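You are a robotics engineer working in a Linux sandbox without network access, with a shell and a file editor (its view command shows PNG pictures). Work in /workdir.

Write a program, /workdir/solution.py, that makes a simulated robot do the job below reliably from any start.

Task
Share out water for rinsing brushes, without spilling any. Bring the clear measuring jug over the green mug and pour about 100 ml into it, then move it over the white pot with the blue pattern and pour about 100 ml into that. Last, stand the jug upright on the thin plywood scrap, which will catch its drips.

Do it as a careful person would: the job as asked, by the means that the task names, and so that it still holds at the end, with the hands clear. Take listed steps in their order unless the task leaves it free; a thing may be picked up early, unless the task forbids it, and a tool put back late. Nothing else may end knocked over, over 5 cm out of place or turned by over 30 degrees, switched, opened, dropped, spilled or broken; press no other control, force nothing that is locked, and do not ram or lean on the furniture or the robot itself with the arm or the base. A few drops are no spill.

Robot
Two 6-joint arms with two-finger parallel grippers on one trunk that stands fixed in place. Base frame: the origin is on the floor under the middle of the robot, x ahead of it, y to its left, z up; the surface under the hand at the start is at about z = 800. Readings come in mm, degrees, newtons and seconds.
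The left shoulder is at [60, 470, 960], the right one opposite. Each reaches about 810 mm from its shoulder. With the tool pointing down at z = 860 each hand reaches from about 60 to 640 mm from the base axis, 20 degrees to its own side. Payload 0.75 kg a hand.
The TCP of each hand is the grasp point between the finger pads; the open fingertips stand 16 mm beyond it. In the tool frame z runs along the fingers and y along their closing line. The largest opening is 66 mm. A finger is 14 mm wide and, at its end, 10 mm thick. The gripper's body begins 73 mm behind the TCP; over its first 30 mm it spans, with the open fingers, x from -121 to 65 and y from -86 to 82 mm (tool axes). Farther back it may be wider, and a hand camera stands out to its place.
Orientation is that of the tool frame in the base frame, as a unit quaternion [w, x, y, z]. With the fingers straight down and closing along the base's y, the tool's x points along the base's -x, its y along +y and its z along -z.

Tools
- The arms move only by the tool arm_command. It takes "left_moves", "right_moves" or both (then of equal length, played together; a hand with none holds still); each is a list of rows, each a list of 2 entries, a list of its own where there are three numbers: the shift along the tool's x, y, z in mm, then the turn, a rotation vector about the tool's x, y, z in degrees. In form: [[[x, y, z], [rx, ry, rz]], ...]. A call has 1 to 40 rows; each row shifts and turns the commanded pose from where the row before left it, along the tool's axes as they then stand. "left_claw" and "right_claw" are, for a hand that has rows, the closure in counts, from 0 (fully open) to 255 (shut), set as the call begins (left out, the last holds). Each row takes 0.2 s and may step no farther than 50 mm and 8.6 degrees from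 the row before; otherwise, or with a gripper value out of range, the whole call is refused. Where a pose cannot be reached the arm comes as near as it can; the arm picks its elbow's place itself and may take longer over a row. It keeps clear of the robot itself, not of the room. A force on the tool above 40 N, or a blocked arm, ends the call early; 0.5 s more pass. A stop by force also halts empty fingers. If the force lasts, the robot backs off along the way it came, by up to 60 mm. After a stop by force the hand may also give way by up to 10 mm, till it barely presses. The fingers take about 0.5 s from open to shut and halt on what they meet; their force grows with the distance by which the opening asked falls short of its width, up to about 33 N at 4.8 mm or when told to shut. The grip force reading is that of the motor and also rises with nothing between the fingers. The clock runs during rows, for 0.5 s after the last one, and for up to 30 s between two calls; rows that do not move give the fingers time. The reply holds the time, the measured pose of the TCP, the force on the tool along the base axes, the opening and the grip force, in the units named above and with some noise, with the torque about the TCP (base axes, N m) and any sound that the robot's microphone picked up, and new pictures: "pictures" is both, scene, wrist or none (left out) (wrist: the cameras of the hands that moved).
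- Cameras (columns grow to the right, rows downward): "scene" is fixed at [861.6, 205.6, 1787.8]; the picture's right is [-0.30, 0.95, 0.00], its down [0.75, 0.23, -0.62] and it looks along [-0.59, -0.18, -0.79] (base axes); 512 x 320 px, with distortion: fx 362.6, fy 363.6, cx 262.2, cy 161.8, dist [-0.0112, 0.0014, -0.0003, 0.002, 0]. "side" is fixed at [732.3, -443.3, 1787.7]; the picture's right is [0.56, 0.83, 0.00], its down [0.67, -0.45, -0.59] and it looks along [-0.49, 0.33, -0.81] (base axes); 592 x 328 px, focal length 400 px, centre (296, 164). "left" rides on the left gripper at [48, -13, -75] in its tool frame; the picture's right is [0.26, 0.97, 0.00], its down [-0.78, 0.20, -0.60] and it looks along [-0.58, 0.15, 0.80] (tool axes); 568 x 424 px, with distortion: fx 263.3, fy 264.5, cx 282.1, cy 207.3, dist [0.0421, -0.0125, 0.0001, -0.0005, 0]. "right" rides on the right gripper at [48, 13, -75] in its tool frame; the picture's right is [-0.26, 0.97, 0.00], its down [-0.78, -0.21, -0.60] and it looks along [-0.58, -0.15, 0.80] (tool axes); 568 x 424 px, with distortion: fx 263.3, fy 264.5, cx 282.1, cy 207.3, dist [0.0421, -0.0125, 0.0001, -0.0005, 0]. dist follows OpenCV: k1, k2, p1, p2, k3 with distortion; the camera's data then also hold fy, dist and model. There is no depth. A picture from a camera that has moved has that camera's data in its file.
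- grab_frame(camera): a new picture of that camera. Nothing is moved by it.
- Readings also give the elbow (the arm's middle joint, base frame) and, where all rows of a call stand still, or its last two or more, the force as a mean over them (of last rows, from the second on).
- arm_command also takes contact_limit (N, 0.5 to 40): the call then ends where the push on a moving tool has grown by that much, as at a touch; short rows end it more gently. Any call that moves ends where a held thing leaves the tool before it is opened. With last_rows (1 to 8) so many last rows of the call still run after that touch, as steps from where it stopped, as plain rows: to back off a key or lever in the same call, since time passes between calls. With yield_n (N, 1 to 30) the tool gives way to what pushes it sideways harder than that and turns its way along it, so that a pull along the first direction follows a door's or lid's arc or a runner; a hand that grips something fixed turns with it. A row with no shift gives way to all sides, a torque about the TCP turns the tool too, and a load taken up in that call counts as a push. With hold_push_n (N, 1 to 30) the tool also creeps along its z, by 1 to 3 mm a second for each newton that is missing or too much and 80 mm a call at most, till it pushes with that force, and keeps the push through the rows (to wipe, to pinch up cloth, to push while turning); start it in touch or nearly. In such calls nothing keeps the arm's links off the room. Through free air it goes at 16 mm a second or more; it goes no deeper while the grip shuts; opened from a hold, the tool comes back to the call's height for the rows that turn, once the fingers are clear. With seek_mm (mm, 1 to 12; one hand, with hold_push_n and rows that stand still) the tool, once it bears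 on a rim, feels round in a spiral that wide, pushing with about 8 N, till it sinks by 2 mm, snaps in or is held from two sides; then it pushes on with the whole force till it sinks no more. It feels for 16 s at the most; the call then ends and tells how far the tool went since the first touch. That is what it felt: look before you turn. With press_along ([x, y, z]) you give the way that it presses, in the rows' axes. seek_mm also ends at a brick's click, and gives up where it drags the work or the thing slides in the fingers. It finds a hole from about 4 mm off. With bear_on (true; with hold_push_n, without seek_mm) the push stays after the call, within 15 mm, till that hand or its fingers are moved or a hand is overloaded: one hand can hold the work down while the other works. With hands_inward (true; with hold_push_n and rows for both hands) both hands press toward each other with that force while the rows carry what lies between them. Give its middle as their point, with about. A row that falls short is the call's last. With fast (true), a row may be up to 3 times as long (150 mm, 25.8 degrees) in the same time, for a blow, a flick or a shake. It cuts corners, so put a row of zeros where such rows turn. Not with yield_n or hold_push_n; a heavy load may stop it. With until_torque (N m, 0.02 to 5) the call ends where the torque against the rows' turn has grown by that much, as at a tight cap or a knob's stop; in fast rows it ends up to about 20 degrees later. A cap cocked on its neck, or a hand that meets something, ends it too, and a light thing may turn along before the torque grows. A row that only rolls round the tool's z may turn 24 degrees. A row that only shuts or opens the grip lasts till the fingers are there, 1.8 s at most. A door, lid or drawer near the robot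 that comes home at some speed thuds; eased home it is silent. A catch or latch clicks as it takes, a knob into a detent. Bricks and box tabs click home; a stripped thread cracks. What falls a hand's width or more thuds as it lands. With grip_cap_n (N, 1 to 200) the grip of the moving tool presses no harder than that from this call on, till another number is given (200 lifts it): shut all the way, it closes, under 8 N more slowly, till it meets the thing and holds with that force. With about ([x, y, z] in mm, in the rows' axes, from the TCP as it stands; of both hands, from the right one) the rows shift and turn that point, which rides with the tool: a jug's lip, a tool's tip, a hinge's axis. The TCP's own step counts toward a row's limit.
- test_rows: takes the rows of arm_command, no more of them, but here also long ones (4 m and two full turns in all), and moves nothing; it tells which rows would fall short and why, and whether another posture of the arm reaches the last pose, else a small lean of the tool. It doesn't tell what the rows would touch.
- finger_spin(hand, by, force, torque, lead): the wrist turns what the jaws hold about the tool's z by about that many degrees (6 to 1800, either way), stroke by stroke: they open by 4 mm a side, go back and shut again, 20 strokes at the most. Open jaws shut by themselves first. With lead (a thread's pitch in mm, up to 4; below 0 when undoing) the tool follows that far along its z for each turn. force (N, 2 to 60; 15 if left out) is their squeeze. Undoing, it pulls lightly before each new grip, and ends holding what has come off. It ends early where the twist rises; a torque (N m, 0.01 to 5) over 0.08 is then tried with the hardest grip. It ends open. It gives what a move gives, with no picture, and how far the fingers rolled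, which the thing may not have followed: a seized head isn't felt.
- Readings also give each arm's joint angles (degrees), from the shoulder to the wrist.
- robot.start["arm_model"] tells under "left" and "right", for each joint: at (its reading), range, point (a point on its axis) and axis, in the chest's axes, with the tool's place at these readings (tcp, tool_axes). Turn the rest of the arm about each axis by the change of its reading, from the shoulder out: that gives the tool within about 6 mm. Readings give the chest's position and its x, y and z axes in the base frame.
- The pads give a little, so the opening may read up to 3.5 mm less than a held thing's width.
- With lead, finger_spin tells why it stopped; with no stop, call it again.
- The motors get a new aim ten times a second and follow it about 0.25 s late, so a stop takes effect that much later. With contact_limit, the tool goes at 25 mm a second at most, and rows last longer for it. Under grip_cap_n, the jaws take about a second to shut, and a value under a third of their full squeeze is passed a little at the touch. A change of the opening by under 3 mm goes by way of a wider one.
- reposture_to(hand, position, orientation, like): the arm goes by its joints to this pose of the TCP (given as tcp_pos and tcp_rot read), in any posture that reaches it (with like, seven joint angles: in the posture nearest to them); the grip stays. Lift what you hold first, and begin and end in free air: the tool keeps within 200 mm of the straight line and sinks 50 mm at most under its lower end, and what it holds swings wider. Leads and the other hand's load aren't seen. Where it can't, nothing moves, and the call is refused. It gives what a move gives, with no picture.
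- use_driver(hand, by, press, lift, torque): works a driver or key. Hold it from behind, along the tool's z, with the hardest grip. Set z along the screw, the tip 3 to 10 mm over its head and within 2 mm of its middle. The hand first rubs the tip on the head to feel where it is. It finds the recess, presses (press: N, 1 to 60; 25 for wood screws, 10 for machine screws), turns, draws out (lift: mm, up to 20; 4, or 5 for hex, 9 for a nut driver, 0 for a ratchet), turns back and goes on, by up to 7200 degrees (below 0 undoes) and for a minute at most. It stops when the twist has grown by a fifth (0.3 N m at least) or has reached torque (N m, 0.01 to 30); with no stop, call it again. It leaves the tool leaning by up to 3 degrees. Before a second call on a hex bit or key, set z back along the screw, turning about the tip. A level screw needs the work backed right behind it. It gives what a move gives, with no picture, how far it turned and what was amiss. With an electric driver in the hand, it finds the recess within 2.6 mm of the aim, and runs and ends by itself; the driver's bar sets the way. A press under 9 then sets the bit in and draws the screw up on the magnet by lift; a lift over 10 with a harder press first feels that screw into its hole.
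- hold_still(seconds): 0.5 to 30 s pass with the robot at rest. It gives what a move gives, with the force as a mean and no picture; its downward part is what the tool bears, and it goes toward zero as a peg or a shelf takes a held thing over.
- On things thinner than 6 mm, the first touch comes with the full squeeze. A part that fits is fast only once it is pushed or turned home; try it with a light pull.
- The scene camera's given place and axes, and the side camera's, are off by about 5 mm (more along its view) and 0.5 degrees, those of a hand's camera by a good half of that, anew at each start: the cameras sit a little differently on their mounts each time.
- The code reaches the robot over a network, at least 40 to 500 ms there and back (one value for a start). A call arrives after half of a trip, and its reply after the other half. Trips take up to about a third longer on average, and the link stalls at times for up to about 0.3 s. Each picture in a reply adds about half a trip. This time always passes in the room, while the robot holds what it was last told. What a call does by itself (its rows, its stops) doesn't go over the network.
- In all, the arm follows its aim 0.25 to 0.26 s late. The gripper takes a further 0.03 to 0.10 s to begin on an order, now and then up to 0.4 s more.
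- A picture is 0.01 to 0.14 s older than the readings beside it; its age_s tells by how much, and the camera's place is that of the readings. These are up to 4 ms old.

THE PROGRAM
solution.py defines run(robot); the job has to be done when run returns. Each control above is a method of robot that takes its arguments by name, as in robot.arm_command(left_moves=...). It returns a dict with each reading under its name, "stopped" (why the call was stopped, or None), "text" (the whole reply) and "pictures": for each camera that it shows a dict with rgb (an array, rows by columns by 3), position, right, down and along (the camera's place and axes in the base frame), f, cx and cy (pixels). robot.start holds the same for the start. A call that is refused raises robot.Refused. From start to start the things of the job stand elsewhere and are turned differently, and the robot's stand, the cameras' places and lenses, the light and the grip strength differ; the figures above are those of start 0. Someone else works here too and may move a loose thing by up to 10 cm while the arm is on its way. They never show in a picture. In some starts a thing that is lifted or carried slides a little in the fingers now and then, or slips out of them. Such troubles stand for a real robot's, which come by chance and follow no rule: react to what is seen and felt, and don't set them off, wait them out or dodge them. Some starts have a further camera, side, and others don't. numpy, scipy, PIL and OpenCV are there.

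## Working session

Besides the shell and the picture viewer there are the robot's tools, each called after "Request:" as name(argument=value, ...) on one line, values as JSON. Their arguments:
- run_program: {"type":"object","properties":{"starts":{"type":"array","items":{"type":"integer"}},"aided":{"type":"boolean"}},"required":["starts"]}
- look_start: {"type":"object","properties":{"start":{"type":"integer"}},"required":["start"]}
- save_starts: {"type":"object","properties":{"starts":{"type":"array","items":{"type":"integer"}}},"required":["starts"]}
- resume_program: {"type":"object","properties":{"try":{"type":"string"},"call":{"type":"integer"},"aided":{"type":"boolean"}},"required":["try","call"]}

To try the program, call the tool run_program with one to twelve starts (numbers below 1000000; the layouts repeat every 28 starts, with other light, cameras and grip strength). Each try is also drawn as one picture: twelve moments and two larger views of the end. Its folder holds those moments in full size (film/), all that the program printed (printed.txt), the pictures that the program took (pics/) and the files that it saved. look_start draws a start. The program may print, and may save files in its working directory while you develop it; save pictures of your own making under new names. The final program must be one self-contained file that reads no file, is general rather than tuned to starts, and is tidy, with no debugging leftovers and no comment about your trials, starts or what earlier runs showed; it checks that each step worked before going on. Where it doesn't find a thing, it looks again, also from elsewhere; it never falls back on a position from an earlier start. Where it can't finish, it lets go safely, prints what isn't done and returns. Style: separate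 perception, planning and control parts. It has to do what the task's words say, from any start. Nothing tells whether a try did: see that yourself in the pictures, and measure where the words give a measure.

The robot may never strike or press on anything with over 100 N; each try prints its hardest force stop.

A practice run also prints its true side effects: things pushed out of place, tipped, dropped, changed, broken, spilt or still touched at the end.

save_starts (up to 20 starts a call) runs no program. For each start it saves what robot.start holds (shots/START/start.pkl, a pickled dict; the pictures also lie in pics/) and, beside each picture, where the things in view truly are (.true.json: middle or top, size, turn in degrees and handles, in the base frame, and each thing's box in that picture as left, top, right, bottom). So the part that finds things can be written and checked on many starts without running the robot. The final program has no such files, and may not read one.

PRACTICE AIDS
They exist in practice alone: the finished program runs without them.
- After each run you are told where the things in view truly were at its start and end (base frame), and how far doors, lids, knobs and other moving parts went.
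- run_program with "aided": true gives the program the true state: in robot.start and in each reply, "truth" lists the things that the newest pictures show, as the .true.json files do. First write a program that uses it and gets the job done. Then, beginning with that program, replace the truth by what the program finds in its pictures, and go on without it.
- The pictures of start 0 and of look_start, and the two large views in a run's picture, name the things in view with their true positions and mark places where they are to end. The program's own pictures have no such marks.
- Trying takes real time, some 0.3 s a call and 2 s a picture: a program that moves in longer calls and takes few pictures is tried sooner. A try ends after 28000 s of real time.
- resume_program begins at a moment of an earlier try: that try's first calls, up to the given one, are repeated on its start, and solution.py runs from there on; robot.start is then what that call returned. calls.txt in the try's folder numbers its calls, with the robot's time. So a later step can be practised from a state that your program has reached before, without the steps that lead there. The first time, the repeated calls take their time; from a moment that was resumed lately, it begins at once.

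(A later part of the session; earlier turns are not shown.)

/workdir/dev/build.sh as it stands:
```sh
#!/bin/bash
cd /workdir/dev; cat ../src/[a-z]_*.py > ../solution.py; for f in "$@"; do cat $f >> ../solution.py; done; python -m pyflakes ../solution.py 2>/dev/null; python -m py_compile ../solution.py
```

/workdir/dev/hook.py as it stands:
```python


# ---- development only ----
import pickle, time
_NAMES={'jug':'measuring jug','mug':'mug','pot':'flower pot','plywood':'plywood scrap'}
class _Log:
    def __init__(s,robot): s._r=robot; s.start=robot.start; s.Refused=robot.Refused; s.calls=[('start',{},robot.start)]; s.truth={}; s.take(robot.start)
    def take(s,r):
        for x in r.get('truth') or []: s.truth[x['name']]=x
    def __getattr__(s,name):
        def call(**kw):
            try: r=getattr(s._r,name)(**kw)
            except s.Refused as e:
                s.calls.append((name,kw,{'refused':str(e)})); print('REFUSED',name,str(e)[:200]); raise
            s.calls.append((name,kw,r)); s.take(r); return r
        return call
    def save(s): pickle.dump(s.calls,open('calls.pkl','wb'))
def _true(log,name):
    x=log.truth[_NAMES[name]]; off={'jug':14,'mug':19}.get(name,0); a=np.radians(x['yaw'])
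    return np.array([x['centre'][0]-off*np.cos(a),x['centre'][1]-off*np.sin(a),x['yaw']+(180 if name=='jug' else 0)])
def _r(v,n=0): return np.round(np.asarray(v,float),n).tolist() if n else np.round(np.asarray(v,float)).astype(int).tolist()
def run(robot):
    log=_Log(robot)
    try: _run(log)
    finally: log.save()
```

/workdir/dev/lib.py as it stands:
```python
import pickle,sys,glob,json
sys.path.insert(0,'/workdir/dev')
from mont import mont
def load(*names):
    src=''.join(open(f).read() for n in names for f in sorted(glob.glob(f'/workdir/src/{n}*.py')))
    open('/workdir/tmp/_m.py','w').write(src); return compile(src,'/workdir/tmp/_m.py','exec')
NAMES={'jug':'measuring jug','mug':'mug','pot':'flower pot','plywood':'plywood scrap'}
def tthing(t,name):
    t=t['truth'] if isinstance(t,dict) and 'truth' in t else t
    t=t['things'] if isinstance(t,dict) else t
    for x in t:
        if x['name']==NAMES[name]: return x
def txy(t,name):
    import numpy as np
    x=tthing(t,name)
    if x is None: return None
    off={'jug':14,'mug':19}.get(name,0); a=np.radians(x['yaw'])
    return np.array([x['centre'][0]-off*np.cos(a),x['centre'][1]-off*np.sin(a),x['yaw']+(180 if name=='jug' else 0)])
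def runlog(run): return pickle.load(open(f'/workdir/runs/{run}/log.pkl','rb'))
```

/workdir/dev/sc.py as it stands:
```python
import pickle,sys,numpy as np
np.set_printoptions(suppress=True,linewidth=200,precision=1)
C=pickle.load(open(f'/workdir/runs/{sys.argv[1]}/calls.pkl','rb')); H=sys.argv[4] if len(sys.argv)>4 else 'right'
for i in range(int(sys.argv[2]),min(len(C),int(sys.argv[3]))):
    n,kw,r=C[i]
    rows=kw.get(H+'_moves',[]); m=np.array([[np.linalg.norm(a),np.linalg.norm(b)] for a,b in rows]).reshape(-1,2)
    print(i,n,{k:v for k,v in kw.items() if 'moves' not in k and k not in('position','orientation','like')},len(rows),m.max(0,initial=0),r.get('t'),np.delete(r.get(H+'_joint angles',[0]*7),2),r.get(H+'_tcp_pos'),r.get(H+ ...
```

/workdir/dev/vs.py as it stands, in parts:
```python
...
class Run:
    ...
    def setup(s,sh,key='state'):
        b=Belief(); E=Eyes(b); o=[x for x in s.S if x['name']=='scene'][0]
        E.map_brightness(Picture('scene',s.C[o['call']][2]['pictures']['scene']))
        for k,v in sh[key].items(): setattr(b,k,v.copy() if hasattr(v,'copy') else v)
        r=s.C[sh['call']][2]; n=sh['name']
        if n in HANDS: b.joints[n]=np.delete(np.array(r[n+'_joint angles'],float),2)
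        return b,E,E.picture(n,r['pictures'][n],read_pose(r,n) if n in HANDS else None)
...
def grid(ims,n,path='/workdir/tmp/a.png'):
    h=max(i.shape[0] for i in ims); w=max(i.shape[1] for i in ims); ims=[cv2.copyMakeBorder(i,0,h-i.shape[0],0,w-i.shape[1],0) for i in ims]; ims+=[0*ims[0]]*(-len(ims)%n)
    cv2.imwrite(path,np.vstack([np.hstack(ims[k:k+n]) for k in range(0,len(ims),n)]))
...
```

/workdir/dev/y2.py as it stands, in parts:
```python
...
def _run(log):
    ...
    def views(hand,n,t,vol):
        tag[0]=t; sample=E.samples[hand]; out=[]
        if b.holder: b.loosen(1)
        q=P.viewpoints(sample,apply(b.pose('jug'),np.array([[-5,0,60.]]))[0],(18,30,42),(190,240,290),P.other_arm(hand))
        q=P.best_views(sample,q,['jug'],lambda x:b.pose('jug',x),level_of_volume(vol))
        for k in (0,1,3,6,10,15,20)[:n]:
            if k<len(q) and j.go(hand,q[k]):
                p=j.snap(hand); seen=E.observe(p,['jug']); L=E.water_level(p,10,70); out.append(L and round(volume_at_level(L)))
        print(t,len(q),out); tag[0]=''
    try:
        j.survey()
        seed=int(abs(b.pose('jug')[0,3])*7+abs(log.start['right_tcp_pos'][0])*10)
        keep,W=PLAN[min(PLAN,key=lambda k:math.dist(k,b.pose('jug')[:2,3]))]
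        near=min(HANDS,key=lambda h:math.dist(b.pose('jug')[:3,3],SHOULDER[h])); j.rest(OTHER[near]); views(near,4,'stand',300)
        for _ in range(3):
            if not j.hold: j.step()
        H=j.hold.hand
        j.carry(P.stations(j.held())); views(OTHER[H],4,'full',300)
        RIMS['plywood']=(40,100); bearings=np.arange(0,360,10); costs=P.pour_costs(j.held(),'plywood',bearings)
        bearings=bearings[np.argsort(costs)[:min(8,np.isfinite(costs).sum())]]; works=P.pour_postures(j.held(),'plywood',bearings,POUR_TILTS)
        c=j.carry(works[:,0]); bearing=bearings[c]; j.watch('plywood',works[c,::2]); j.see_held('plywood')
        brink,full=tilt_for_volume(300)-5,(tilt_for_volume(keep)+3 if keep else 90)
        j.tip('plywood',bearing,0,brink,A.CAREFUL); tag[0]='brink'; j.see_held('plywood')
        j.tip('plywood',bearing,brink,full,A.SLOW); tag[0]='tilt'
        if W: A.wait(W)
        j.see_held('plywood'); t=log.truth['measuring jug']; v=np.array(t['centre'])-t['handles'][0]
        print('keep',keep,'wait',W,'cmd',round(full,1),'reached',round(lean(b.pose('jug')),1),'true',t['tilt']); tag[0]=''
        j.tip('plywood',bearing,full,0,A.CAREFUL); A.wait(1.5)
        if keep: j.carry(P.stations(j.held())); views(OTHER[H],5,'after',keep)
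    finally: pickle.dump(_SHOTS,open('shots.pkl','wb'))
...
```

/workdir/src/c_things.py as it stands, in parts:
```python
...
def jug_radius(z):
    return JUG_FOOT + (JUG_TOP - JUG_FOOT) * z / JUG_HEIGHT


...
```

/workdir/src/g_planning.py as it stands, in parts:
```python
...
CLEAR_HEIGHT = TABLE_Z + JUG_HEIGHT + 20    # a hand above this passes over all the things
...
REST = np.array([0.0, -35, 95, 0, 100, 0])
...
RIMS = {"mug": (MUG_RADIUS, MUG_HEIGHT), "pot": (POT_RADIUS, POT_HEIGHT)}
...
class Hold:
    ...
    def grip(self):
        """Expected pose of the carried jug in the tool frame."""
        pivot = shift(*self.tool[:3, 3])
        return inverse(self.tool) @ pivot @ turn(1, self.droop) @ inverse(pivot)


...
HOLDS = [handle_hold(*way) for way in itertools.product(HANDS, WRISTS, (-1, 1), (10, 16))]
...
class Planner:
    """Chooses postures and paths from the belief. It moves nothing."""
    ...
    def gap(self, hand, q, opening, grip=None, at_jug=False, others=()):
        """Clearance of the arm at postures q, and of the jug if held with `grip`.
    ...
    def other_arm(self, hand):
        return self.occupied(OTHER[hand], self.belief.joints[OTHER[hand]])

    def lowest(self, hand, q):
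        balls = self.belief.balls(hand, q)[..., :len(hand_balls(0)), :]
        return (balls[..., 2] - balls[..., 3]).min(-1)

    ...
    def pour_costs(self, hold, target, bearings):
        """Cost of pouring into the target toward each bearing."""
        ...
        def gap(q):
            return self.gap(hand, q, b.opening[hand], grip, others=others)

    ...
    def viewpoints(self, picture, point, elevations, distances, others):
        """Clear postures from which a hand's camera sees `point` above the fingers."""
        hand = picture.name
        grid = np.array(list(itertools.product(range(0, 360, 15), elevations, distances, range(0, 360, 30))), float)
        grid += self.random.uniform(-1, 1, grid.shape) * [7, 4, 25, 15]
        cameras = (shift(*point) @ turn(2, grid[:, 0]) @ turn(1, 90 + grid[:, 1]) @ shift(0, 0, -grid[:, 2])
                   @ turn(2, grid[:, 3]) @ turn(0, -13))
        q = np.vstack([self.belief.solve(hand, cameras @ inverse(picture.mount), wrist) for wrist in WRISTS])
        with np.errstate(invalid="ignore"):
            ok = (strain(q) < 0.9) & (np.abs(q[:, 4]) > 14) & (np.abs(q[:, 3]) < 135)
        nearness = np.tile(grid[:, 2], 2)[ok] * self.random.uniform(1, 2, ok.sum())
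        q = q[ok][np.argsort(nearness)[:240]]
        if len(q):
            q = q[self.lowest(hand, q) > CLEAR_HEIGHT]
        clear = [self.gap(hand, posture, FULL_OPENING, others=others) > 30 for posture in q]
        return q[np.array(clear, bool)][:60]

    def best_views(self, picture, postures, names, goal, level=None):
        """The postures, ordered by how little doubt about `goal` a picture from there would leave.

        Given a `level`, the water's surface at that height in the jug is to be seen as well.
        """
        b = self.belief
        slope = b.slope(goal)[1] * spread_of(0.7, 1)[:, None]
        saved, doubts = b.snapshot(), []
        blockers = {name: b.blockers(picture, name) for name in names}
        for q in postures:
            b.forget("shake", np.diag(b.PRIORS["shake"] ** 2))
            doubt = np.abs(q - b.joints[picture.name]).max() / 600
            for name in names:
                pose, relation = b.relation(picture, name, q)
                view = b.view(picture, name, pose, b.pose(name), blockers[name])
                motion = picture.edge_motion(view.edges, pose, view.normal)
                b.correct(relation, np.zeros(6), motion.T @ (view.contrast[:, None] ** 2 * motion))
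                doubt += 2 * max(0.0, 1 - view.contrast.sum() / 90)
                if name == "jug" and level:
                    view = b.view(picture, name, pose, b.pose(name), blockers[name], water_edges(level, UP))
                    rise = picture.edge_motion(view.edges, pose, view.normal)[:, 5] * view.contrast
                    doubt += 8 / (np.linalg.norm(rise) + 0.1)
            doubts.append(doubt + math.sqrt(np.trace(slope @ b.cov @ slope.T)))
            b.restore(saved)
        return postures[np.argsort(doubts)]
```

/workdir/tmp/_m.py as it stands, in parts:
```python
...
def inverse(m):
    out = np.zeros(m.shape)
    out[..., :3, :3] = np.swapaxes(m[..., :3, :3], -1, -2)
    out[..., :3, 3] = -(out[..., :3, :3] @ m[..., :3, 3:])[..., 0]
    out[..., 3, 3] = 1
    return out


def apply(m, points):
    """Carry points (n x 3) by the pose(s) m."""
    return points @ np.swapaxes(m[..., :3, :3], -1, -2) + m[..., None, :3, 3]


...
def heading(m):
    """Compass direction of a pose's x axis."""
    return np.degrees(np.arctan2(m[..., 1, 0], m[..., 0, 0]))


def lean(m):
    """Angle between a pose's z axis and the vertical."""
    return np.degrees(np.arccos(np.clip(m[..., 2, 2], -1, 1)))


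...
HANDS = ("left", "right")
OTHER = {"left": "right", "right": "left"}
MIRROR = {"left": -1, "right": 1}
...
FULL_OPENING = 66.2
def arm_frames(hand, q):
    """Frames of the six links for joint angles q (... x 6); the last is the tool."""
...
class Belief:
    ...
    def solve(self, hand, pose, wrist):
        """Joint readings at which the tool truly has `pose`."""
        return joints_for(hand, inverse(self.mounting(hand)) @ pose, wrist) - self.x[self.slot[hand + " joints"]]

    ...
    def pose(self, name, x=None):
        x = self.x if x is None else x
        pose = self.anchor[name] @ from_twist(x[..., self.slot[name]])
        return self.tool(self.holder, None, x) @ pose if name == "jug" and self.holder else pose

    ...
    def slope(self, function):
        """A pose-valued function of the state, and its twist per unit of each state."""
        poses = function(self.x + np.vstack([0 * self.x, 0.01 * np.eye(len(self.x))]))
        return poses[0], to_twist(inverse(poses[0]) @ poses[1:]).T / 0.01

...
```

```bash
cd /workdir/dev; cat > z6.py <<'E'
from vs import *
for run in sys.argv[1:]:
    R=Run(run); print(run)
    for sh in R.S:
        if sh.get('tag') not in('brink','tilt'): continue
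        r=R.C[sh['call']][2]; t=tthing(r,'jug') if r.get('truth') else None
        b,E,p=R.setup(sh,'after'); P=b.pose('jug'); b0=R.setup(sh,'state')[0]; S=b.slope(lambda x:b.pose('jug',x))[1]
        if t: v=np.array(t['centre'])-t['handles'][0]; h=t['foot_top_z'][1]-t['foot_top_z'][0]
        print(' ',sh['call'],sh['name'],sh['seen'],round(lean(b0.pose('jug')),1),round(lean(P),1),'sd',np.sqrt(np.diag(S@b.cov@S.T))[1].round(2),t and (t['tilt'],round(-math.degrees(math.atan2(v[2],math.hypot(*v[:2])))-5.3,1)))
E
python z6.py 018_start{14,21,27,19,6}
python - <<'E'
from vs import *
import vs
def cap(tilt,lip,fl=3,wall=1.8):
    z=np.arange(fl,145,.25)+.125; r=jug_radius(z)-wall
    sh=np.clip((lip-(145-z)/math.tan(math.radians(tilt)))/r,-1,1)
    return (r**2*(np.arccos(sh)-sh*np.sqrt(1-sh**2))).sum()/4000
for lip in (57.9,60,62,64,66,69.5): print(lip,[round(cap(t,lip)) for t in (56,58,60,62,64,66,68,71,72,75,80)])
E
```

```text
018_start14
  55 left {'plywood': (0.78, 49), 'jug': (0.87, 60)} 53.6 54.1 sd 0.46 (53, 52.6)
  58 left {'plywood': (0.76, 50), 'jug': (0.86, 93)} 65.9 65.8 sd 0.4 (64, 64.8)
018_start21
  45 left {'mug': (0.75, 60), 'plywood': (0.73, 45), 'jug': (0.75, 117)} 52.8 52.0 sd 0.33 (51, 51.2)
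  48 left {'mug': (0.77, 61), 'plywood': (0.8, 44), 'jug': (0.77, 117)} 71.7 71.4 sd 0.32 (71, 70.8)
018_start27
  43 left {'mug': (0.65, 83), 'plywood': (0.89, 70), 'jug': (0.6, 112)} 53.1 52.5 sd 0.38 (52, 51.6)
  46 left {'plywood': (0.79, 70), 'jug': (0.72, 115)} 66.1 66.0 sd 0.38 (66, 65.2)
018_start19
  54 left {'mug': (0.68, 65), 'plywood': (0.94, 47), 'jug': (0.93, 114)} 52.9 52.2 sd 0.3 (53, 52.4)
  57 left {'mug': (0.68, 62), 'plywood': (0.94, 47), 'jug': (0.76, 116)} 72.0 71.2 sd 0.3 (72, 71.7)
018_start6
  50 left {'plywood': (0.66, 47), 'jug': (0.85, 122)} 53.3 52.2 sd 0.33 (53, 52.6)
  52 left {'plywood': (0.6, 48), 'jug': (0.84, 123)} 66.0 65.6 sd 0.33 (66, 65.6)
57.9 [479, 433, 388, 344, 302, 262, 224, 171, 154, 108, 44]
60 [454, 408, 363, 319, 278, 239, 201, 150, 134, 90, 31]
62 [430, 384, 339, 296, 256, 217, 181, 131, 115, 74, 20]
64 [407, 361, 317, 274, 234, 197, 161, 113, 99, 60, 13]
66 [385, 339, 295, 253, 214, 177, 143, 97, 84, 47, 7]
69.5 [347, 302, 259, 218, 181, 146, 114, 73, 60, 30, 1]
```

```bash
cd /workdir; python - <<'E'
p='src/g_planning.py'; s=open(p).read()
a=s.index("        nearness = np.tile(grid"); b=s.index("    def best_views")
s=s[:a]+'''        ok[ok] = self.lowest(hand, q[ok]) > CLEAR_HEIGHT
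        nearness = np.tile(grid[:, 2], 2)[ok] * self.random.uniform(1, 2, ok.sum())
        clear = (posture for posture in q[ok][np.argsort(nearness)]
                 if self.gap(hand, posture, FULL_OPENING, others=others) > 30)
        return np.array(list(itertools.islice(clear, 60))).reshape(-1, 6)

'''+s[b:]
open(p,'w').write(s)
E
cd dev; cat > z7.py <<'E'
from vs import *
import time
for run in sys.argv[1:]:
    R=Run(run); print(run)
    for tag in ('','full'):
        shs=[x for x in R.S if x.get('tag')==tag and x['name'] in HANDS]
        if not shs: continue
        sh=shs[0] if tag else [x for x in shs if 'jug' in x['focus']][0]; b,E,p=R.setup(sh,'after'); P=Planner(b); hand=p.name
        b.joints[OTHER[hand]]=b.joints[OTHER[hand]] if tag else REST
        print(' ',tag or 'stand',hand,b.pose('jug')[:3,3],round(heading(b.pose('jug'))))
        for el in (15,25,35,45,55):
            out=[]
            for d in (200,240,280,320,360):
                out.append(len(P.viewpoints(p,apply(b.pose('jug'),np.array([[-5,0,60.]]))[0],(el,),(d,),P.other_arm(hand))))
            print('    ',el,out)
E
python z7.py 018_start{14,17,19,6}
```

```text
018_start14
  stand right [ 346.3 -119.3  800.1] -2
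     15 [0, 0, 0, 0, 0]
     25 [0, 0, 0, 0, 18]
     35 [0, 0, 5, 48, 60]
     45 [0, 5, 60, 60, 60]
     55 [0, 44, 60, 60, 60]
  full left [ 347.  -120.3  952.6] -1
     15 [0, 44, 60, 60, 60]
     25 [0, 35, 60, 60, 60]
     35 [0, 12, 60, 60, 60]
     45 [0, 4, 60, 60, 60]
     55 [0, 0, 36, 42, 41]
018_start17
  stand right [ 355.8 -112.1  800. ] -19
     15 [0, 0, 0, 0, 0]
     25 [0, 0, 0, 0, 19]
     35 [0, 0, 14, 42, 60]
     45 [0, 4, 60, 60, 60]
     55 [0, 46, 60, 60, 60]
  full left [ 356.  -110.3  948.7] -16
     15 [0, 29, 60, 60, 60]
     25 [0, 26, 60, 60, 60]
     35 [0, 19, 60, 60, 60]
     45 [0, 0, 60, 60, 60]
     55 [0, 1, 36, 43, 37]
018_start19
  stand right [ 338.3 -130.4  800. ] 60
     15 [0, 0, 0, 0, 0]
     25 [0, 0, 0, 0, 20]
     35 [0, 0, 15, 50, 60]
     45 [0, 8, 60, 60, 60]
     55 [0, 45, 60, 60, 60]
  full left [ 334.7 -125.8  952.8] 63
     15 [0, 25, 60, 60, 60]
     25 [0, 10, 60, 60, 60]
     35 [0, 6, 60, 60, 60]
     45 [0, 0, 42, 60, 60]
     55 [0, 0, 23, 39, 31]
018_start6
  stand right [ 402.  -158.6  800. ] 54
     15 [0, 0, 0, 0, 0]
     25 [0, 0, 0, 0, 20]
     35 [0, 0, 9, 36, 60]
     45 [0, 4, 60, 60, 60]
     55 [0, 45, 60, 60, 60]
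  full left [ 342.7 -102.1  954.8] 65
     15 [0, 18, 60, 60, 60]
     25 [0, 7, 60, 60, 60]
     35 [0, 7, 60, 60, 60]
     45 [0, 0, 45, 60, 60]
     55 [0, 1, 27, 46, 38]
```

```bash
cd /workdir/dev; python - <<'E'
s=open('y2.py').read()
s=s.replace("(18,30,42),(190,240,290)","(15,27,40) if b.holder else (35,48),(255,290,330)")
s=s.replace("views(near,4,'stand',300)","views(near,3,'stand',300)").replace("else 90)","else 86)")
s=s[:s.index('PLAN={')]+"PLAN={(341,-120):(0,10),(311,-75):(200,8),(448,-124):(0,10),(468,-165):(100,8),(336,-133):(200,8),(401,-158):(100,8)}\n"
open('y2.py','w').write(s)
E
./build.sh hook.py y2.py
cat > z8.py <<'E'
from vs import *
R=Run('018_start17'); sh=R.S[-1]; b,E,p=R.setup(sh,'after'); P=Planner(b); b.joints['left']=REST
hold=replace(HOLDS[11],tool=inverse(b.grip()),droop=0)
RIMS['plywood']=(40,100); bearings=np.arange(0,360,10); costs=P.pour_costs(hold,'plywood',bearings); print(costs)
print(b.joints['right'],b.pose('jug'),sh['seen'])
E
python z8.py
```

```text
[inf inf inf inf inf inf inf inf inf inf inf inf inf inf inf inf inf inf inf inf inf inf inf inf inf inf inf inf inf inf inf inf inf inf inf inf]
[ 58.  -10.1 135.8 -35.4 -24.7  22.5] [[   1.     0.3   -0.   358.5]
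 [  -0.3    1.    -0.  -109.2]
 [   0.     0.     1.   950.8]
 [   0.     0.     0.     1. ]] {'jug': (0.67, 99)}
```

Request:
run_program(starts=[42,11,49,55,47,62], aided=true)

```text
start 42: the program ran to its end; ended at 219 s after 60 calls; force stops 0; side effects: spilled 297 ml or g; spilled 297 ml, and the words allow no drop; jug is still touched; something was spilt; jug does not stay where it was left; picture: runs/019_start42/film.png
truly, at the start (base frame, mm): measuring jug middle [327.0, -120.0, 872.0], turned 179.0 degrees; mug middle [465.0, 68.0, 847.0], turned 80.0 degrees; flower pot middle [488.0, -397.0, 863.0], turned 51.0 degrees; plywood scrap middle [341.0, 82.0, 803.0], turned -89.0 degrees; spray bottle trigger middle [583.0, 673.0, 1025.0], turned to -0.0 degrees (shut 0.0, open 20.0); spray bottle middle [590.0, 637.0, 935.0], turned -80.0 degrees
truly, at the end (base frame, mm): measuring jug middle [200.0, 56.0, 1001.0], turned -170.0 degrees; mug middle [465.0, 68.0, 847.0], turned 80.0 degrees; flower pot middle [488.0, -397.0, 863.0], turned 51.0 degrees; plywood scrap middle [341.0, 82.0, 803.0], turned -89.0 degrees
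truly, parts that move: spray bottle trigger turns from 0 (shut) to 20 (open) degrees: -0 at the start, -0 to -0 on the way, -0 at the end; measuring tape hook slides from 0 (shut) to 50 (open) mm: 50 at the start, 50 to 50 on the way, 50 at the end; measuring tape slides from 0 (shut) to 50 (open) mm: 50 at the start, 50 to 50 on the way, 50 at the end
stand 60 [None, 323, 297]
DBG jug right 11 ['mug', 'pot'] True
full 60 [313, 329, 321, None]
keep 0 wait 10 cmd 86 reached 85.7 true 85

start 11: the program crashed; ended at 200 s after 58 calls; force stops 1, the hardest at 40 N; side effects: jug is still touched; picture: runs/019_start11/film.png
truly, at the start (base frame, mm): measuring jug middle [309.0, -61.0, 872.0], turned 100.0 degrees; mug middle [510.0, 73.0, 847.0], turned -50.0 degrees; flower pot middle [517.0, -347.0, 863.0], turned 82.0 degrees; plywood scrap middle [324.0, 154.0, 803.0], turned -64.0 degrees
truly, at the end (base frame, mm): measuring jug middle [322.0, 249.0, 976.0], turned -179.0 degrees; mug middle [510.0, 73.0, 847.0], turned -50.0 degrees; flower pot middle [517.0, -347.0, 863.0], turned 82.0 degrees; plywood scrap middle [324.0, 154.0, 803.0], turned -64.0 degrees
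truly, parts that move: measuring tape hook slides from 0 (shut) to 50 (open) mm: 50 at the start, 50 to 50 on the way, 50 at the end; measuring tape slides from 0 (shut) to 50 (open) mm: 50 at the start, 44 to 50 on the way, 50 at the end
stand 60 [319, 313, 307]
DBG jug right 15 ['mug', 'pot'] True
full 60 [317, 315, 317, 315]
Traceback (most recent call last):
  File "solution.py", line 1883, in run
    try: _run(log)
         ~~~~^^^^^
  File "solution.py", line 1915, in _run
    c=j.carry(works[:,0]); bearing=bearings[c]; j.watch('plywood',works[c,::2]); j.see_held('plywood')
  File "solution.py", line 1674, in carry
    self.arms.follow(hand, path, Arms.CAREFUL)
    ~~~~~~~~~~~~~~~~^^^^^^^^^^^^^^^^^^^^^^^^^^
  File "solution.py", line 1428, in follow
    self.send(hand, postures)
    ~~~~~~~~~^^^^^^^^^^^^^^^^
  File "solution.py", line 1410, in send
    raise Trouble(f"the {hand} arm was stopped: {reply['stopped'] or 'it fell short'}")
<run_path>.Trouble: the right arm was stopped: stopped in row 14 (right hand): the force on the tool passed its limit at 40 N (the readings are from after the stop); the commanded pose is now the measured one

start 49: the program ran to its end; ended at 306 s after 77 calls; force stops 0; side effects: spilled 297 ml or g; spilled 297 ml, and the words allow no drop; jug is still touched; something was spilt; jug does not stay where it was left; picture: runs/019_start49/film.png
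truly, at the start (base frame, mm): measuring jug middle [437.0, -132.0, 872.0], turned -143.0 degrees; mug middle [449.0, 128.0, 847.0], turned 169.0 degrees; flower pot middle [422.0, -367.0, 863.0], turned 138.0 degrees; plywood scrap middle [302.0, 170.0, 803.0], turned -90.0 degrees
truly, at the end (base frame, mm): measuring jug middle [350.0, 33.0, 1002.0], turned -69.0 degrees; mug middle [449.0, 128.0, 847.0], turned 169.0 degrees; flower pot middle [422.0, -367.0, 863.0], turned 138.0 degrees; plywood scrap middle [302.0, 170.0, 803.0], turned -90.0 degrees; measuring tape hook middle [720.0, -9.0, 817.0], slid to 50.0 (shut 0.0, open 50.0); measuring tape middle [745.0, 49.0, 817.0], slid to 50.0 (shut 0.0, open 50.0)
truly, parts that move: measuring tape slides from 0 (shut) to 50 (open) mm: 50 at the start, 44 to 50 on the way, 50 at the end; measuring tape hook slides from 0 (shut) to 50 (open) mm: 50 at the start, 50 to 50 on the way, 50 at the end; spray bottle trigger turns from 0 (shut) to 20 (open) degrees: -0 at the start, -0 to -0 on the way, -0 at the end
stand 60 [309, 311, 309]
DBG jug right 13 ['mug', 'pot'] True
full 60 [None, 315, None, 317]
keep 0 wait 10 cmd 86 reached 85.0 true 85

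start 55: the program ran to its end; ended at 289 s after 83 calls; force stops 0; side effects: spilled 194 ml or g; spilled 194 ml, and the words allow no drop; jug is still touched; something was spilt; picture: runs/019_start55/film.png
truly, at the start (base frame, mm): measuring jug middle [454.0, -163.0, 872.0], turned 171.0 degrees; mug middle [487.0, 29.0, 847.0], turned 125.0 degrees; flower pot middle [517.0, -397.0, 863.0], turned 81.0 degrees; plywood scrap middle [305.0, 80.0, 803.0], turned 100.0 degrees; spray bottle trigger middle [583.0, 674.0, 1025.0], turned to -0.0 degrees (shut 0.0, open 20.0); spray bottle middle [590.0, 637.0, 935.0], turned -80.0 degrees; sponge middle [600.0, 463.0, 816.0]; sanding block middle [600.0, 358.0, 815.0], turned -172.0 degrees; glue bottle middle [690.0, 658.0, 887.0], turned -170.0 degrees
truly, at the end (base frame, mm): measuring jug middle [267.0, -15.0, 1033.0], turned -160.0 degrees; mug middle [487.0, 29.0, 847.0], turned 125.0 degrees; flower pot middle [517.0, -397.0, 863.0], turned 81.0 degrees; plywood scrap middle [305.0, 80.0, 803.0], turned 100.0 degrees
truly, parts that move: spray bottle trigger turns from 0 (shut) to 20 (open) degrees: -0 at the start, -0 to -0 on the way, -0 at the end; measuring tape hook slides from 0 (shut) to 50 (open) mm: 50 at the start, 50 to 50 on the way, 50 at the end; measuring tape slides from 0 (shut) to 50 (open) mm: 50 at the start, 44 to 50 on the way, 50 at the end
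stand 60 [319, 317, 319]
DBG jug right 11 ['mug', 'pot'] True
full 60 [317, 319, 340, 317]
keep 100 wait 8 cmd 72.0 reached 72.3 true 72
after 60 [131, 119, 129, None, 119]

start 47: the program ran to its end; ended at 279 s after 78 calls; force stops 0; side effects: spilled 120 ml or g; spilled 120 ml, and the words allow no drop; jug is still touched; something was spilt; picture: runs/019_start47/film.png
truly, at the start (base frame, mm): measuring jug middle [329.0, -145.0, 872.0], turned -118.0 degrees; mug middle [520.0, 56.0, 847.0], turned 58.0 degrees; flower pot middle [432.0, -378.0, 863.0], turned -139.0 degrees; plywood scrap middle [337.0, 65.0, 803.0], turned 170.0 degrees; spray bottle middle [564.0, 665.0, 935.0], turned -80.0 degrees; sponge middle [574.0, 490.0, 816.0]; sanding block middle [574.0, 385.0, 815.0], turned -172.0 degrees; glue bottle middle [664.0, 685.0, 887.0], turned -170.0 degrees; beeswax block middle [684.0, 575.0, 811.0], turned -168.0 degrees; eraser middle [694.0, 375.0, 806.0], turned -155.0 degrees
truly, at the end (base frame, mm): measuring jug middle [338.0, -76.0, 1030.0], turned -91.0 degrees; mug middle [520.0, 56.0, 847.0], turned 58.0 degrees; flower pot middle [432.0, -378.0, 863.0], turned -139.0 degrees; plywood scrap middle [337.0, 65.0, 803.0], turned 170.0 degrees; sanding block middle [574.0, 385.0, 815.0], turned -172.0 degrees
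truly, parts that move: measuring tape slides from 0 (shut) to 50 (open) mm: 50 at the start, 0 to 50 on the way, 50 at the end; measuring tape hook slides from 0 (shut) to 50 (open) mm: 50 at the start, 50 to 50 on the way, 50 at the end; spray bottle trigger turns from 0 (shut) to 20 (open) degrees: -0 at the start, -0 to -0 on the way, -0 at the end
stand 60 [321, 315, 323]
DBG jug right 13 ['mug', 'pot'] True
full 60 [None, None, 309, 315]
keep 200 wait 8 cmd 66.0 reached 65.2 true 66
after 60 [203, 199, 191, 195, 177]

start 62: the program ran to its end; ended at 293 s after 81 calls; force stops 0; side effects: spilled 190 ml or g; spilled 190 ml, and the words allow no drop; jug is still touched; something was spilt; picture: runs/019_start62/film.png
truly, at the start (base frame, mm): measuring jug middle [393.0, -169.0, 872.0], turned -125.0 degrees; mug middle [500.0, 182.0, 847.0], turned 113.0 degrees; flower pot middle [502.0, -383.0, 863.0], turned -177.0 degrees; plywood scrap middle [313.0, 163.0, 803.0], turned 114.0 degrees
truly, at the end (base frame, mm): measuring jug middle [335.0, 26.0, 1028.0], turned -79.0 degrees; mug middle [500.0, 182.0, 847.0], turned 113.0 degrees; flower pot middle [502.0, -383.0, 863.0], turned -177.0 degrees; plywood scrap middle [313.0, 163.0, 803.0], turned 114.0 degrees; measuring tape hook middle [720.0, -9.0, 817.0], slid to 50.0 (shut 0.0, open 50.0); measuring tape middle [745.0, 49.0, 817.0], slid to 50.0 (shut 0.0, open 50.0); measuring tape middle [763.0, 96.0, 817.0], slid to 50.0 (shut 0.0, open 50.0); measuring tape middle [781.0, 143.0, 817.0], slid to 50.0 (shut 0.0, open 50.0); sanding block middle [622.0, 435.0, 815.0], turned -172.0 degrees
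truly, parts that move: measuring tape slides from 0 (shut) to 50 (open) mm: 50 at the start, 0 to 50 on the way, 50 at the end; measuring tape hook slides from 0 (shut) to 50 (open) mm: 50 at the start, 50 to 50 on the way, 50 at the end; tape release button slides from 0 (shut) to 3 (open) mm: -0 at the start, -0 to -0 on the way, -0 at the end
stand 60 [None, 311, 305]
DBG jug right 12 ['mug', 'pot'] True
full 60 [315, None, None, 303]
keep 100 wait 8 cmd 72.0 reached 71.3 true 71
after 60 [108, 123, None, 116, 125]
```

```bash
cd /workdir/dev; python sc.py 019_start11 30 60 right | cut -c1-260; python sc.py 019_start11 53 60 left | cut -c1-200
```

```text
30 arm_command {'right_claw': 139} 5 [0. 0.] 110.0 [ 92.6  21.8  86.6 126.1 -91.  111.9] [202.4, -52.3, 1011.2] [1.0, -6.5, 0.7] 29.7  
31 arm_command {} 10 [25.6  3.9] 112.6 [ 92.8   6.8  82.3 126.3 -91.1 112.1] [201.5, -70.0, 1137.0] [-0.7, 1.1, -7.1] 29.7  
32 arm_command {} 23 [21.9  7. ] 117.8 [ 91.7   8.2  84.8  27.2 -10.9 114.1] [60.3, 129.1, 1255.9] [-0.3, 0.6, 3.5] 29.7  
33 reposture_to {'hand': 'right'} 0 [0. 0.] 118.7 [ 91.7   8.2  84.8  23.   -7.7 115. ] [53.1, 130.4, 1246.5] [-0.9, 2.3, -1.1] 29.7  
34 reposture_to {'hand': 'right'} 0 [0. 0.] 120.0 [ 91.5   8.2  85.4   0.   10.7 114.7] [44.6, 124.4, 1179.9] [-0.2, 5.5, 3.7] 29.7  
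35 arm_command {} 20 [21.7  7. ] 124.6 [ 90.6  10.1  88.  -79.7  75.  117.2] [244.7, -13.7, 1161.2] [0.3, 0.6, 3.8] 29.7  
36 arm_command {} 10 [30.1  3.9] 127.2 [ 90.5  25.   92.3 -79.8  75.  117. ] [245.7, 9.1, 1015.4] [-1.2, 1.9, 4.5] 29.7  
37 arm_command {} 9 [30.1  0.4] 129.6 [ 90.4  38.2  96.5 -84.5  72.5 134.3] [246.2, 6.9, 892.2] [-0.6, -1.3, 4.2] 29.7  
38 arm_command {'pictures': 'wrist'} 1 [0. 0.] 130.4 [ 90.4  38.2  96.5 -84.5  72.4 134.3] [246.1, 7.0, 892.1] [-0.5, -0.2, 4.3] 29.7  
39 grab_frame {'camera': 'scene'} 0 [0. 0.] None [0 0 0 0 0 0] None None None  
40 grab_frame {'camera': 'side'} 0 [0. 0.] None [0 0 0 0 0 0] None None None  
41 arm_command {} 11 [6.1 0.3] 135.6 [ 86.2  40.4  94.2 -87.7  69.1 134.7] [279.2, 15.5, 884.3] [-1.1, -9.7, 4.5] 29.7  
42 arm_command {} 9 [4.6 0.1] 138.1 [ 84.1  41.4  93.4 -89.2  67.6 134.7] [296.1, 16.4, 878.3] [-3.8, -11.9, 4.8] 29.7  
43 arm_command {'right_claw': 255} 5 [0. 0.] 139.8 [ 84.1  41.5  93.2 -89.1  67.6 133.7] [296.2, 17.2, 878.8] [-2.4, -5.5, 5.5] 9.8  
44 arm_command {} 6 [2.  0.3] 141.7 [ 84.1  41.5  93.2 -89.3  67.5 133.2] [296.5, 17.8, 879.1] [-1.6, -4.3, -0.6] 9.4  
45 arm_command {} 24 [13.3  1.4] 147.1 [ 84.2  27.   88.7 -81.   69.9 109.9] [296.0, 17.1, 1014.6] [0.8, 1.0, -13.2] 9.4  
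46 arm_command {} 7 [3.6 0.3] 149.1 [ 84.2  26.   88.  -80.7  70.4 108.6] [296.0, 16.3, 1026.8] [1.5, 1.4, -13.4] 9.4  
47 arm_command {} 0 [0. 0.] 155.0 [ 84.2  25.8  87.8 -80.7  70.5 108.6] [295.8, 16.8, 1029.7] [1.7, 5.3, -10.7] 9.4  
48 arm_command {'pictures': 'wrist'} 0 [0. 0.] 155.8 [ 84.2  25.7  87.8 -80.7  70.5 108.6] [295.8, 16.9, 1030.1] [1.5, 5.9, -11.2] 9.4  
49 arm_command {} 0 [0. 0.] 161.8 [ 84.3  25.6  87.7 -80.7  70.5 108.6] [295.7, 16.9, 1032.3] [1.0, 5.9, -9.8] 9.4  
50 arm_command {'pictures': 'wrist'} 0 [0. 0.] 162.6 [ 84.3  25.5  87.7 -80.7  70.5 108.6] [295.7, 16.9, 1032.5] [1.9, 6.4, -8.7] 9.4  
51 arm_command {} 0 [0. 0.] 170.2 [ 84.3  25.4  87.6 -80.7  70.6 108.5] [295.6, 16.9, 1034.5] [0.4, 6.2, -8.6] 9.4  
52 arm_command {'pictures': 'wrist'} 0 [0. 0.] 171.0 [ 84.3  25.3  87.6 -80.7  70.6 108.5] [295.6, 16.8, 1034.7] [0.4, 6.1, -8.2] 9.4  
53 arm_command {} 0 [0. 0.] 180.3 [ 84.3  25.2  87.6 -80.7  70.6 108.5] [295.7, 16.4, 1036.5] [2.0, 5.8, -6.7] 9.4  
54 arm_command {'pictures': 'wrist'} 0 [0. 0.] 181.1 [ 84.3  25.1  87.6 -80.7  70.6 108.5] [295.7, 16.4, 1036.6] [1.1, 4.6, -7.9] 9.4  
55 arm_command {} 0 [0. 0.] 188.8 [ 84.3  25.   87.6 -80.7  70.6 108.5] [295.5, 16.4, 1037.9] [0.5, 5.3, -6.8] 9.4  
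56 arm_command {} 31 [20.6  3.8] 195.8 [75.  48.8 46.8  1.  10.1 -2.1] [255.4, 260.1, 1029.7] [5.8, 25.6, -2.5] 10.0  
57 arm_command {} 31 [20.8  3.8] 199.1 [ 71.6  48.6  52.5  61.6  17.2 -65.4] [244.2, 249.2, 991.6] [-6.1, -18.1, -0.2] 10.0 stopped in row 14 (right hand): the force on the tool passed its limit at 40 N (the readings are from after the stop); the commanded pos
58 reposture_to {'hand': 'right'} 0 [0. 0.] 199.9 [ 71.7  48.6  52.4  61.2  17.3 -65.1] [243.2, 249.7, 991.7] [0.7, 5.8, -5.3] 10.0  
53 arm_command {} 33 [3.9 7.1] 180.3 [ 25.9  14.7 101.9  93.   74.3  81. ] [385.6, 98.5, 1085.9] [15.2, -7.2, -2.3] 66.0  
54 arm_command {'pictures': 'wrist'} 1 [0. 0.] 181.1 [ 25.9  14.7 101.9  93.   74.3  81. ] [385.5, 98.5, 1085.9] [14.3, -6.7, -2.1] 66.0  
55 arm_command {} 26 [28.9  7.1] 188.8 [  0.2 -35.5  94.8  -0.1 100.4   0.2] [261.5, 469.9, 1204.6] [3.6, -2.3, -4.6] 66.0  
56 arm_command {} 0 [0. 0.] 195.8 [  0.1 -35.6  94.6  -0.1 100.5   0.2] [260.4, 470.2, 1205.7] [3.3, -0.8, -1.4] 66.0  
57 arm_command {} 0 [0. 0.] 199.1 [  0.3 -35.7  94.6  -0.4 100.6   0.2] [260.2, 470.3, 1206.1] [1.5, 1.8, 1.5] 66.0 stopped in row 14 (right hand): the force on the tool passed its limit at 40 N (the 
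58 reposture_to {'hand': 'right'} 0 [0. 0.] 199.9 [  0.3 -35.7  94.6  -0.4 100.6   0.2] [260.2, 470.3, 1206.1] [0.0, 1.9, 1.9] 66.0  
```

View /workdir/runs/019_start11/film.png

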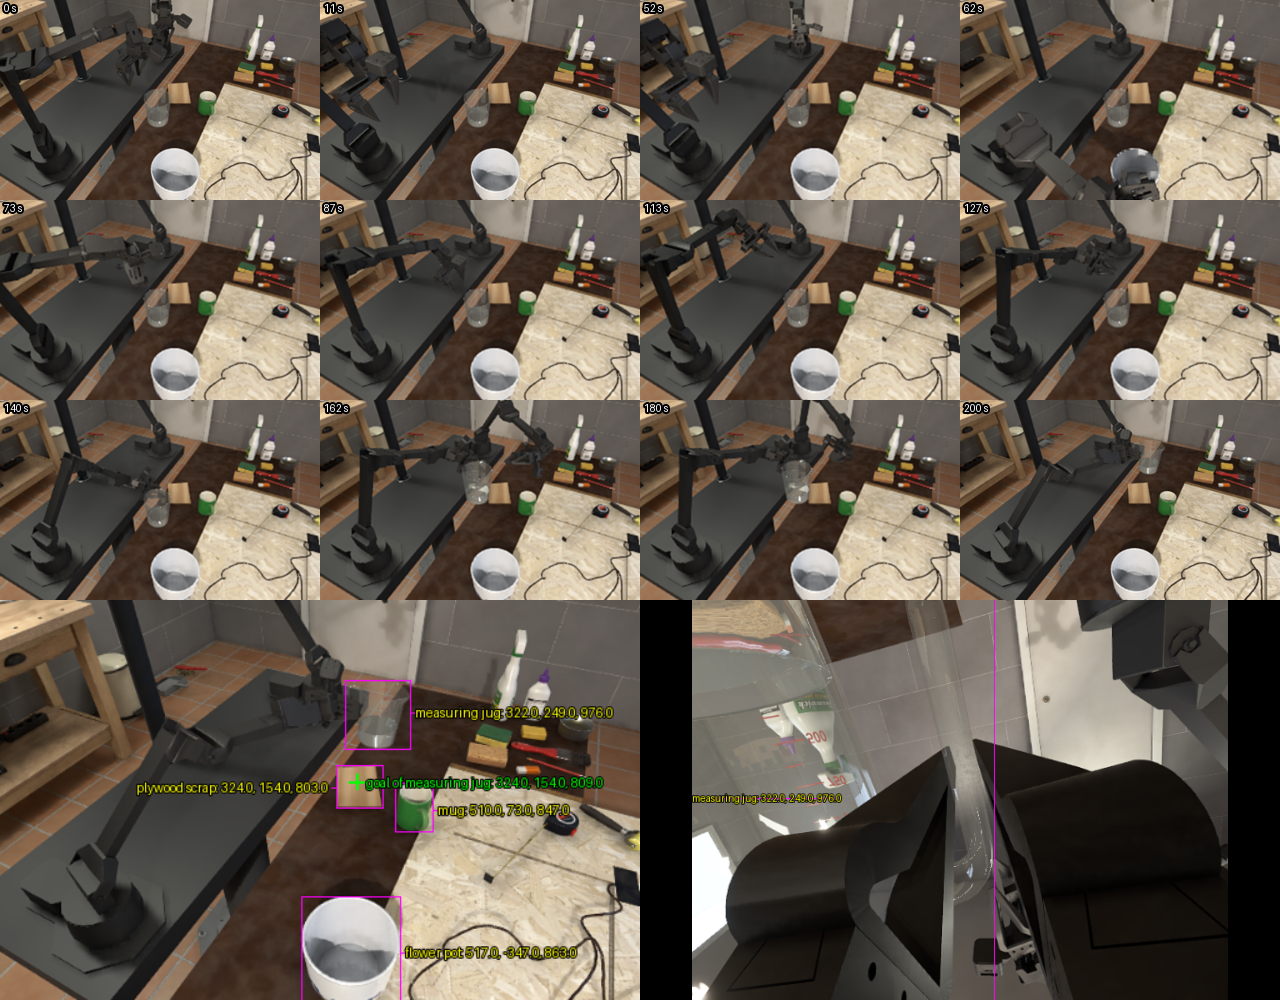

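```bash
cd /workdir/dev; cat > id5.py <<'E'
from vs import *
def jac(hand,q):
    fr=arm_frames(hand,q); s=MIRROR[hand]; tcp=fr[-1][:3,3]
    ax=np.array([f[:3,a] for f,a in zip(fr,(2,1,1,0,1,2))])*np.array([s,1,1,s,1,s])[:,None]
    return np.hstack([np.cross(ax,(tcp-np.array([f[:3,3] for f in fr]))/1000),ax])
D=[]
for run in glob.glob('/workdir/runs/01[789]*/calls.pkl'):
    C=pickle.load(open(run,'rb')); last={}
    for n,kw,r in C:
        for h in HANDS:
            if h+'_joint angles' not in r: continue
            q=np.delete(r[h+'_joint angles'],2)
            if h in last and len(kw.get(h+'_moves',[]))>6:
                w=np.r_[r[h+'_contact_force'],r[h+'_moment']]; D.append(np.r_[q,q-last[h],jac(h,q)@w,w,r[h+'_grip_width']<15])
            last[h]=q
D=np.array(D); np.save('/workdir/tmp/fr.npy',D); np.set_printoptions(precision=2)
for held in (0,1):
  for j in range(6):
    for sg in (-1,1):
        m=(D[:,6+j]*sg>4)&(D[:,-1]==held); print(held,j,sg,m.sum(),np.percentile(D[m,12+j],[5,25,50,75,95]))
F=np.linalg.norm(D[:,18:21],axis=1)
for i in np.argsort(-F)[:14]: print(F[i].round(),D[i,:6].round(),D[i,6:12].round(),D[i,12:18],D[i,-1])
E
python id5.py
```

```text
0 0 -1 113 [-1.73 -0.03  0.34  0.57  2.52]
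0 0 1 139 [-2.63 -0.95 -0.07  1.34  2.9 ]
0 1 -1 155 [-0.47 -0.15  0.96  2.24  3.91]
0 1 1 141 [-2.82 -1.88 -0.79  0.57  2.04]
0 2 -1 113 [1.   2.19 2.96 4.37 6.03]
0 2 1 163 [-4.59 -3.64 -2.84 -2.   -0.29]
0 3 -1 120 [-0.76 -0.28  0.09  0.52  0.98]
0 3 1 132 [-1.11 -0.71 -0.11  0.4   0.84]
0 4 -1 161 [-3.28 -1.89 -0.55  1.12  4.24]
0 4 1 98 [-3.1  -0.81  0.32  2.61  4.98]
0 5 -1 146 [-0.08 -0.02  0.02  0.05  0.1 ]
0 5 1 128 [-0.1  -0.06 -0.03  0.02  0.06]
1 0 -1 25 [-2.03  0.23  1.03  3.12  3.54]
1 0 1 24 [-3.93 -1.35 -0.43  0.2   0.8 ]
1 1 -1 29 [-1.78 -1.12  4.56  6.18  6.98]
1 1 1 28 [-0.93  0.05  0.28  0.65  1.15]
1 2 -1 38 [2.52 3.54 4.08 4.34 6.13]
1 2 1 22 [-1.89 -1.39 -0.92 -0.27  0.1 ]
1 3 -1 29 [-1.96 -1.38 -0.68 -0.32  1.81]
1 3 1 22 [-0.56  0.43  0.64  1.97  2.42]
1 4 -1 29 [-2.91 -2.19 -1.58 -0.04  1.38]
1 4 1 38 [-2.09 -0.34  1.86  2.58  3.64]
1 5 -1 43 [-0.38 -0.18  0.01  0.32  0.42]
1 5 1 31 [-0.29 -0.01  0.07  0.29  0.45]
32.0 [ 30.  50.  34.  75. 114.   5.] [ 30.  86. -61.  74.  14.   5.] [ 5.28 -0.66  2.21 -0.74  5.49  0.11] 0.0
32.0 [ 47.  29.  35.  16.  78. 148.] [ 48.  64. -60.  16. -22. 149.] [ 1.25  4.42  7.44 -0.4   6.72 -0.07] 0.0
30.0 [ 17.  46.  31.  35. 108.  62.] [ 17.  82. -64.  35.   8.  62.] [ 2.48  2.25  4.78 -0.45  5.2   0.01] 0.0
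30.0 [ 28.  56.  35.  80. 113.   9.] [ -1.  22. -18.  30.  17. 103.] [ 5.68 -1.29  1.57 -0.68  4.98  0.04] 0.0
29.0 [ 20.  45.  34.  46. 108. 100.] [ 61.  59. -98. -22.  35. -15.] [ 3.93  1.63  4.28 -0.23  5.    0.02] 0.0
29.0 [ 38.  34.  48.   4.  95. 132.] [ 16.  16. -26. -22.  19.  -6.] [-0.05  2.92  6.75 -0.08  5.16 -0.  ] 0.0
28.0 [ 15.  33.  50.  -0. 108. 104.] [ 14.  69. -46.  -0.   8. 104.] [-0.38  2.94  6.54 -0.21  4.48 -0.01] 0.0
28.0 [ 39.  40.  46.  53.  90. -51.] [ -3.  21. -30.   6.  22.  14.] [ 4.57  0.77  4.42 -0.74  5.19 -0.03] 0.0
27.0 [ 36.  35.  55. -28.  11. -72.] [ -2.  -6.  13. -70. -40.  64.] [ 3.77  4.88 -0.67  0.2  -1.03  0.04] 0.0
27.0 [ 22.  51.  41.  78. 114.  74.] [  6.  46. -78.  -3.  31.  62.] [ 4.11 -1.08  1.79 -0.81  4.41 -0.02] 0.0
27.0 [  22.   36.   51.   16.   96. -125.] [  1.  28. -45.  -3.  31. -43.] [ 0.76  2.77  6.39 -0.41  4.69 -0.02] 0.0
27.0 [ 63.  23.  46.   2.  85. -20.] [ 63.  59. -48.   1. -15. -20.] [ 0.16  3.21  6.55  0.04  5.02 -0.01] 0.0
26.0 [75. 49. 47.  1. 10. -2.] [  -9.   24.  -41.   82.  -60. -111.] [ 0.74  4.   -0.67  0.43 -0.64  0.39] 1.0
26.0 [  28.   33.   48.   22.  112. -103.] [  27.   68.  -46.   22.   12. -104.] [ 1.31  1.84  5.23 -0.57  3.97  0.11] 0.0
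```

```bash
cd /workdir/dev; cat > id6.py <<'E'
from vs import *
np.set_printoptions(precision=2)
def jac(hand,q,back=0):
    fr=arm_frames(hand,q); s=MIRROR[hand]; tcp=fr[-1][:3,3]-back*fr[-1][:3,2]
    ax=np.array([f[:3,a] for f,a in zip(fr,(2,1,1,0,1,2))])*np.array([s,1,1,s,1,s])[:,None]
    return np.hstack([np.cross(ax,(tcp-np.array([f[:3,3] for f in fr]))/1000),ax])
D=[]
for run in glob.glob('/workdir/runs/01[789]*/calls.pkl'):
    C=pickle.load(open(run,'rb')); last={}
    for n,kw,r in C:
        for h in HANDS:
            if h+'_joint angles' not in r: continue
            q=np.delete(r[h+'_joint angles'],2)
            if h in last and len(kw.get(h+'_moves',[]))>6 and r[h+'_grip_width']>15 and (np.abs(q-last[h])[:3]>5).all():
                D.append((h,q,q-last[h],np.array(r[h+'_contact_force']),np.array(r[h+'_moment']),run))
            last[h]=q
F=np.array([d[3] for d in D]); print(len(D),F.std(),np.abs([d[4] for d in D]).mean(0))
def test(name,K):
    A=np.array([K(h,q)*np.clip(dq/2,-1,1) for h,q,dq,*_ in D]).reshape(-1,6); x=np.linalg.lstsq(A,F.ravel(),rcond=None)[0]
    print(name,x,(F.ravel()-A@x).std().round(2))
for back in (0,100,200):
    for lam in (0,.03,.06,.1):
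        test(f'pos {back} {lam}',lambda h,q:(lambda J:np.linalg.solve(J.T@J+lam**2*np.eye(3),J.T))(jac(h,q,back)[:,:3]))
for lam in (0,.02,.05,.1):
  for wm in (1,.3,.1,.03):
    test(f'full {lam} {wm}',lambda h,q:(lambda J:np.linalg.solve(J.T@J+lam**2*np.eye(6),J.T)[:3])(jac(h,q)*[1,1,1,wm,wm,wm]))
E
python id6.py
```

```text
178 9.122862479239657 [0.15 0.21 0.16]
pos 0 0 [-0.4  -1.55 -4.64 -0.43  0.06  0.  ] 4.6
pos 0 0.03 [-0.4  -1.58 -4.72 -0.43  0.06  0.  ] 4.58
pos 0 0.06 [-0.4  -1.67 -4.93 -0.44  0.06  0.  ] 4.54
pos 0 0.1 [-0.42 -1.88 -5.41 -0.46  0.05  0.  ] 4.48
pos 100 0 [-0.34 -1.99 -2.9  -0.21  0.22  0.  ] 3.04
pos 100 0.03 [-0.35 -2.02 -2.98 -0.22  0.22  0.  ] 3.07
pos 100 0.06 [-0.36 -2.12 -3.19 -0.27  0.24 -0.  ] 3.15
pos 100 0.1 [-0.39 -2.36 -3.67 -0.36  0.28  0.  ] 3.31
pos 200 0 [-0.27 -1.93 -1.5  -1.89 44.49 -0.  ] 2.5
pos 200 0.03 [-0.28 -2.07 -1.66 -3.05  2.34 -0.  ] 2.17
pos 200 0.06 [ -0.31  -2.34  -2.01   2.22 -71.72   0.  ] 2.1
pos 200 0.1 [  -0.37   -2.75   -2.58   49.44 -151.54    0.  ] 2.58
full 0 1 [-0.14 -1.96 -1.43  0.16 -0.26 -0.04] 2.51
full 0 0.3 [-0.14 -1.96 -1.43  0.16 -0.26 -0.04] 2.51
full 0 0.1 [-0.14 -1.96 -1.43  0.16 -0.26 -0.04] 2.51
full 0 0.03 [-0.14 -1.96 -1.43  0.16 -0.26 -0.04] 2.51
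full 0.02 1 [-0.28 -2.03 -1.56  0.02 -0.25  0.04] 2.19
full 0.02 0.3 [-0.29 -2.05 -1.6   0.03 -0.26  0.04] 2.13
full 0.02 0.1 [-0.31 -2.16 -1.86  0.03 -0.29  0.03] 1.98
full 0.02 0.03 [-0.39 -2.22 -3.03 -0.42 -0.23 -0.05] 3.06
full 0.05 1 [-0.31 -2.25 -1.99 -0.03 -0.27 -0.01] 1.97
full 0.05 0.3 [-0.33 -2.28 -2.12 -0.   -0.28 -0.  ] 2.06
full 0.05 0.1 [-0.38 -2.34 -2.85 -0.4  -0.28 -0.05] 2.77
full 0.05 0.03 [-0.41 -1.9  -4.36 -0.44 -0.05 -0.33] 4.13
full 0.1 1 [-0.41 -2.6  -2.92 -0.08 -0.28 -0.07] 2.72
full 0.1 0.3 [-0.43 -2.62 -3.24 -0.27 -0.3  -0.09] 2.9
full 0.1 0.1 [-0.45 -2.39 -4.4  -0.59 -0.18 -0.19] 3.73
full 0.1 0.03 [-0.4  -1.97 -5.28 -0.45  0.01 -1.44] 4.37
```

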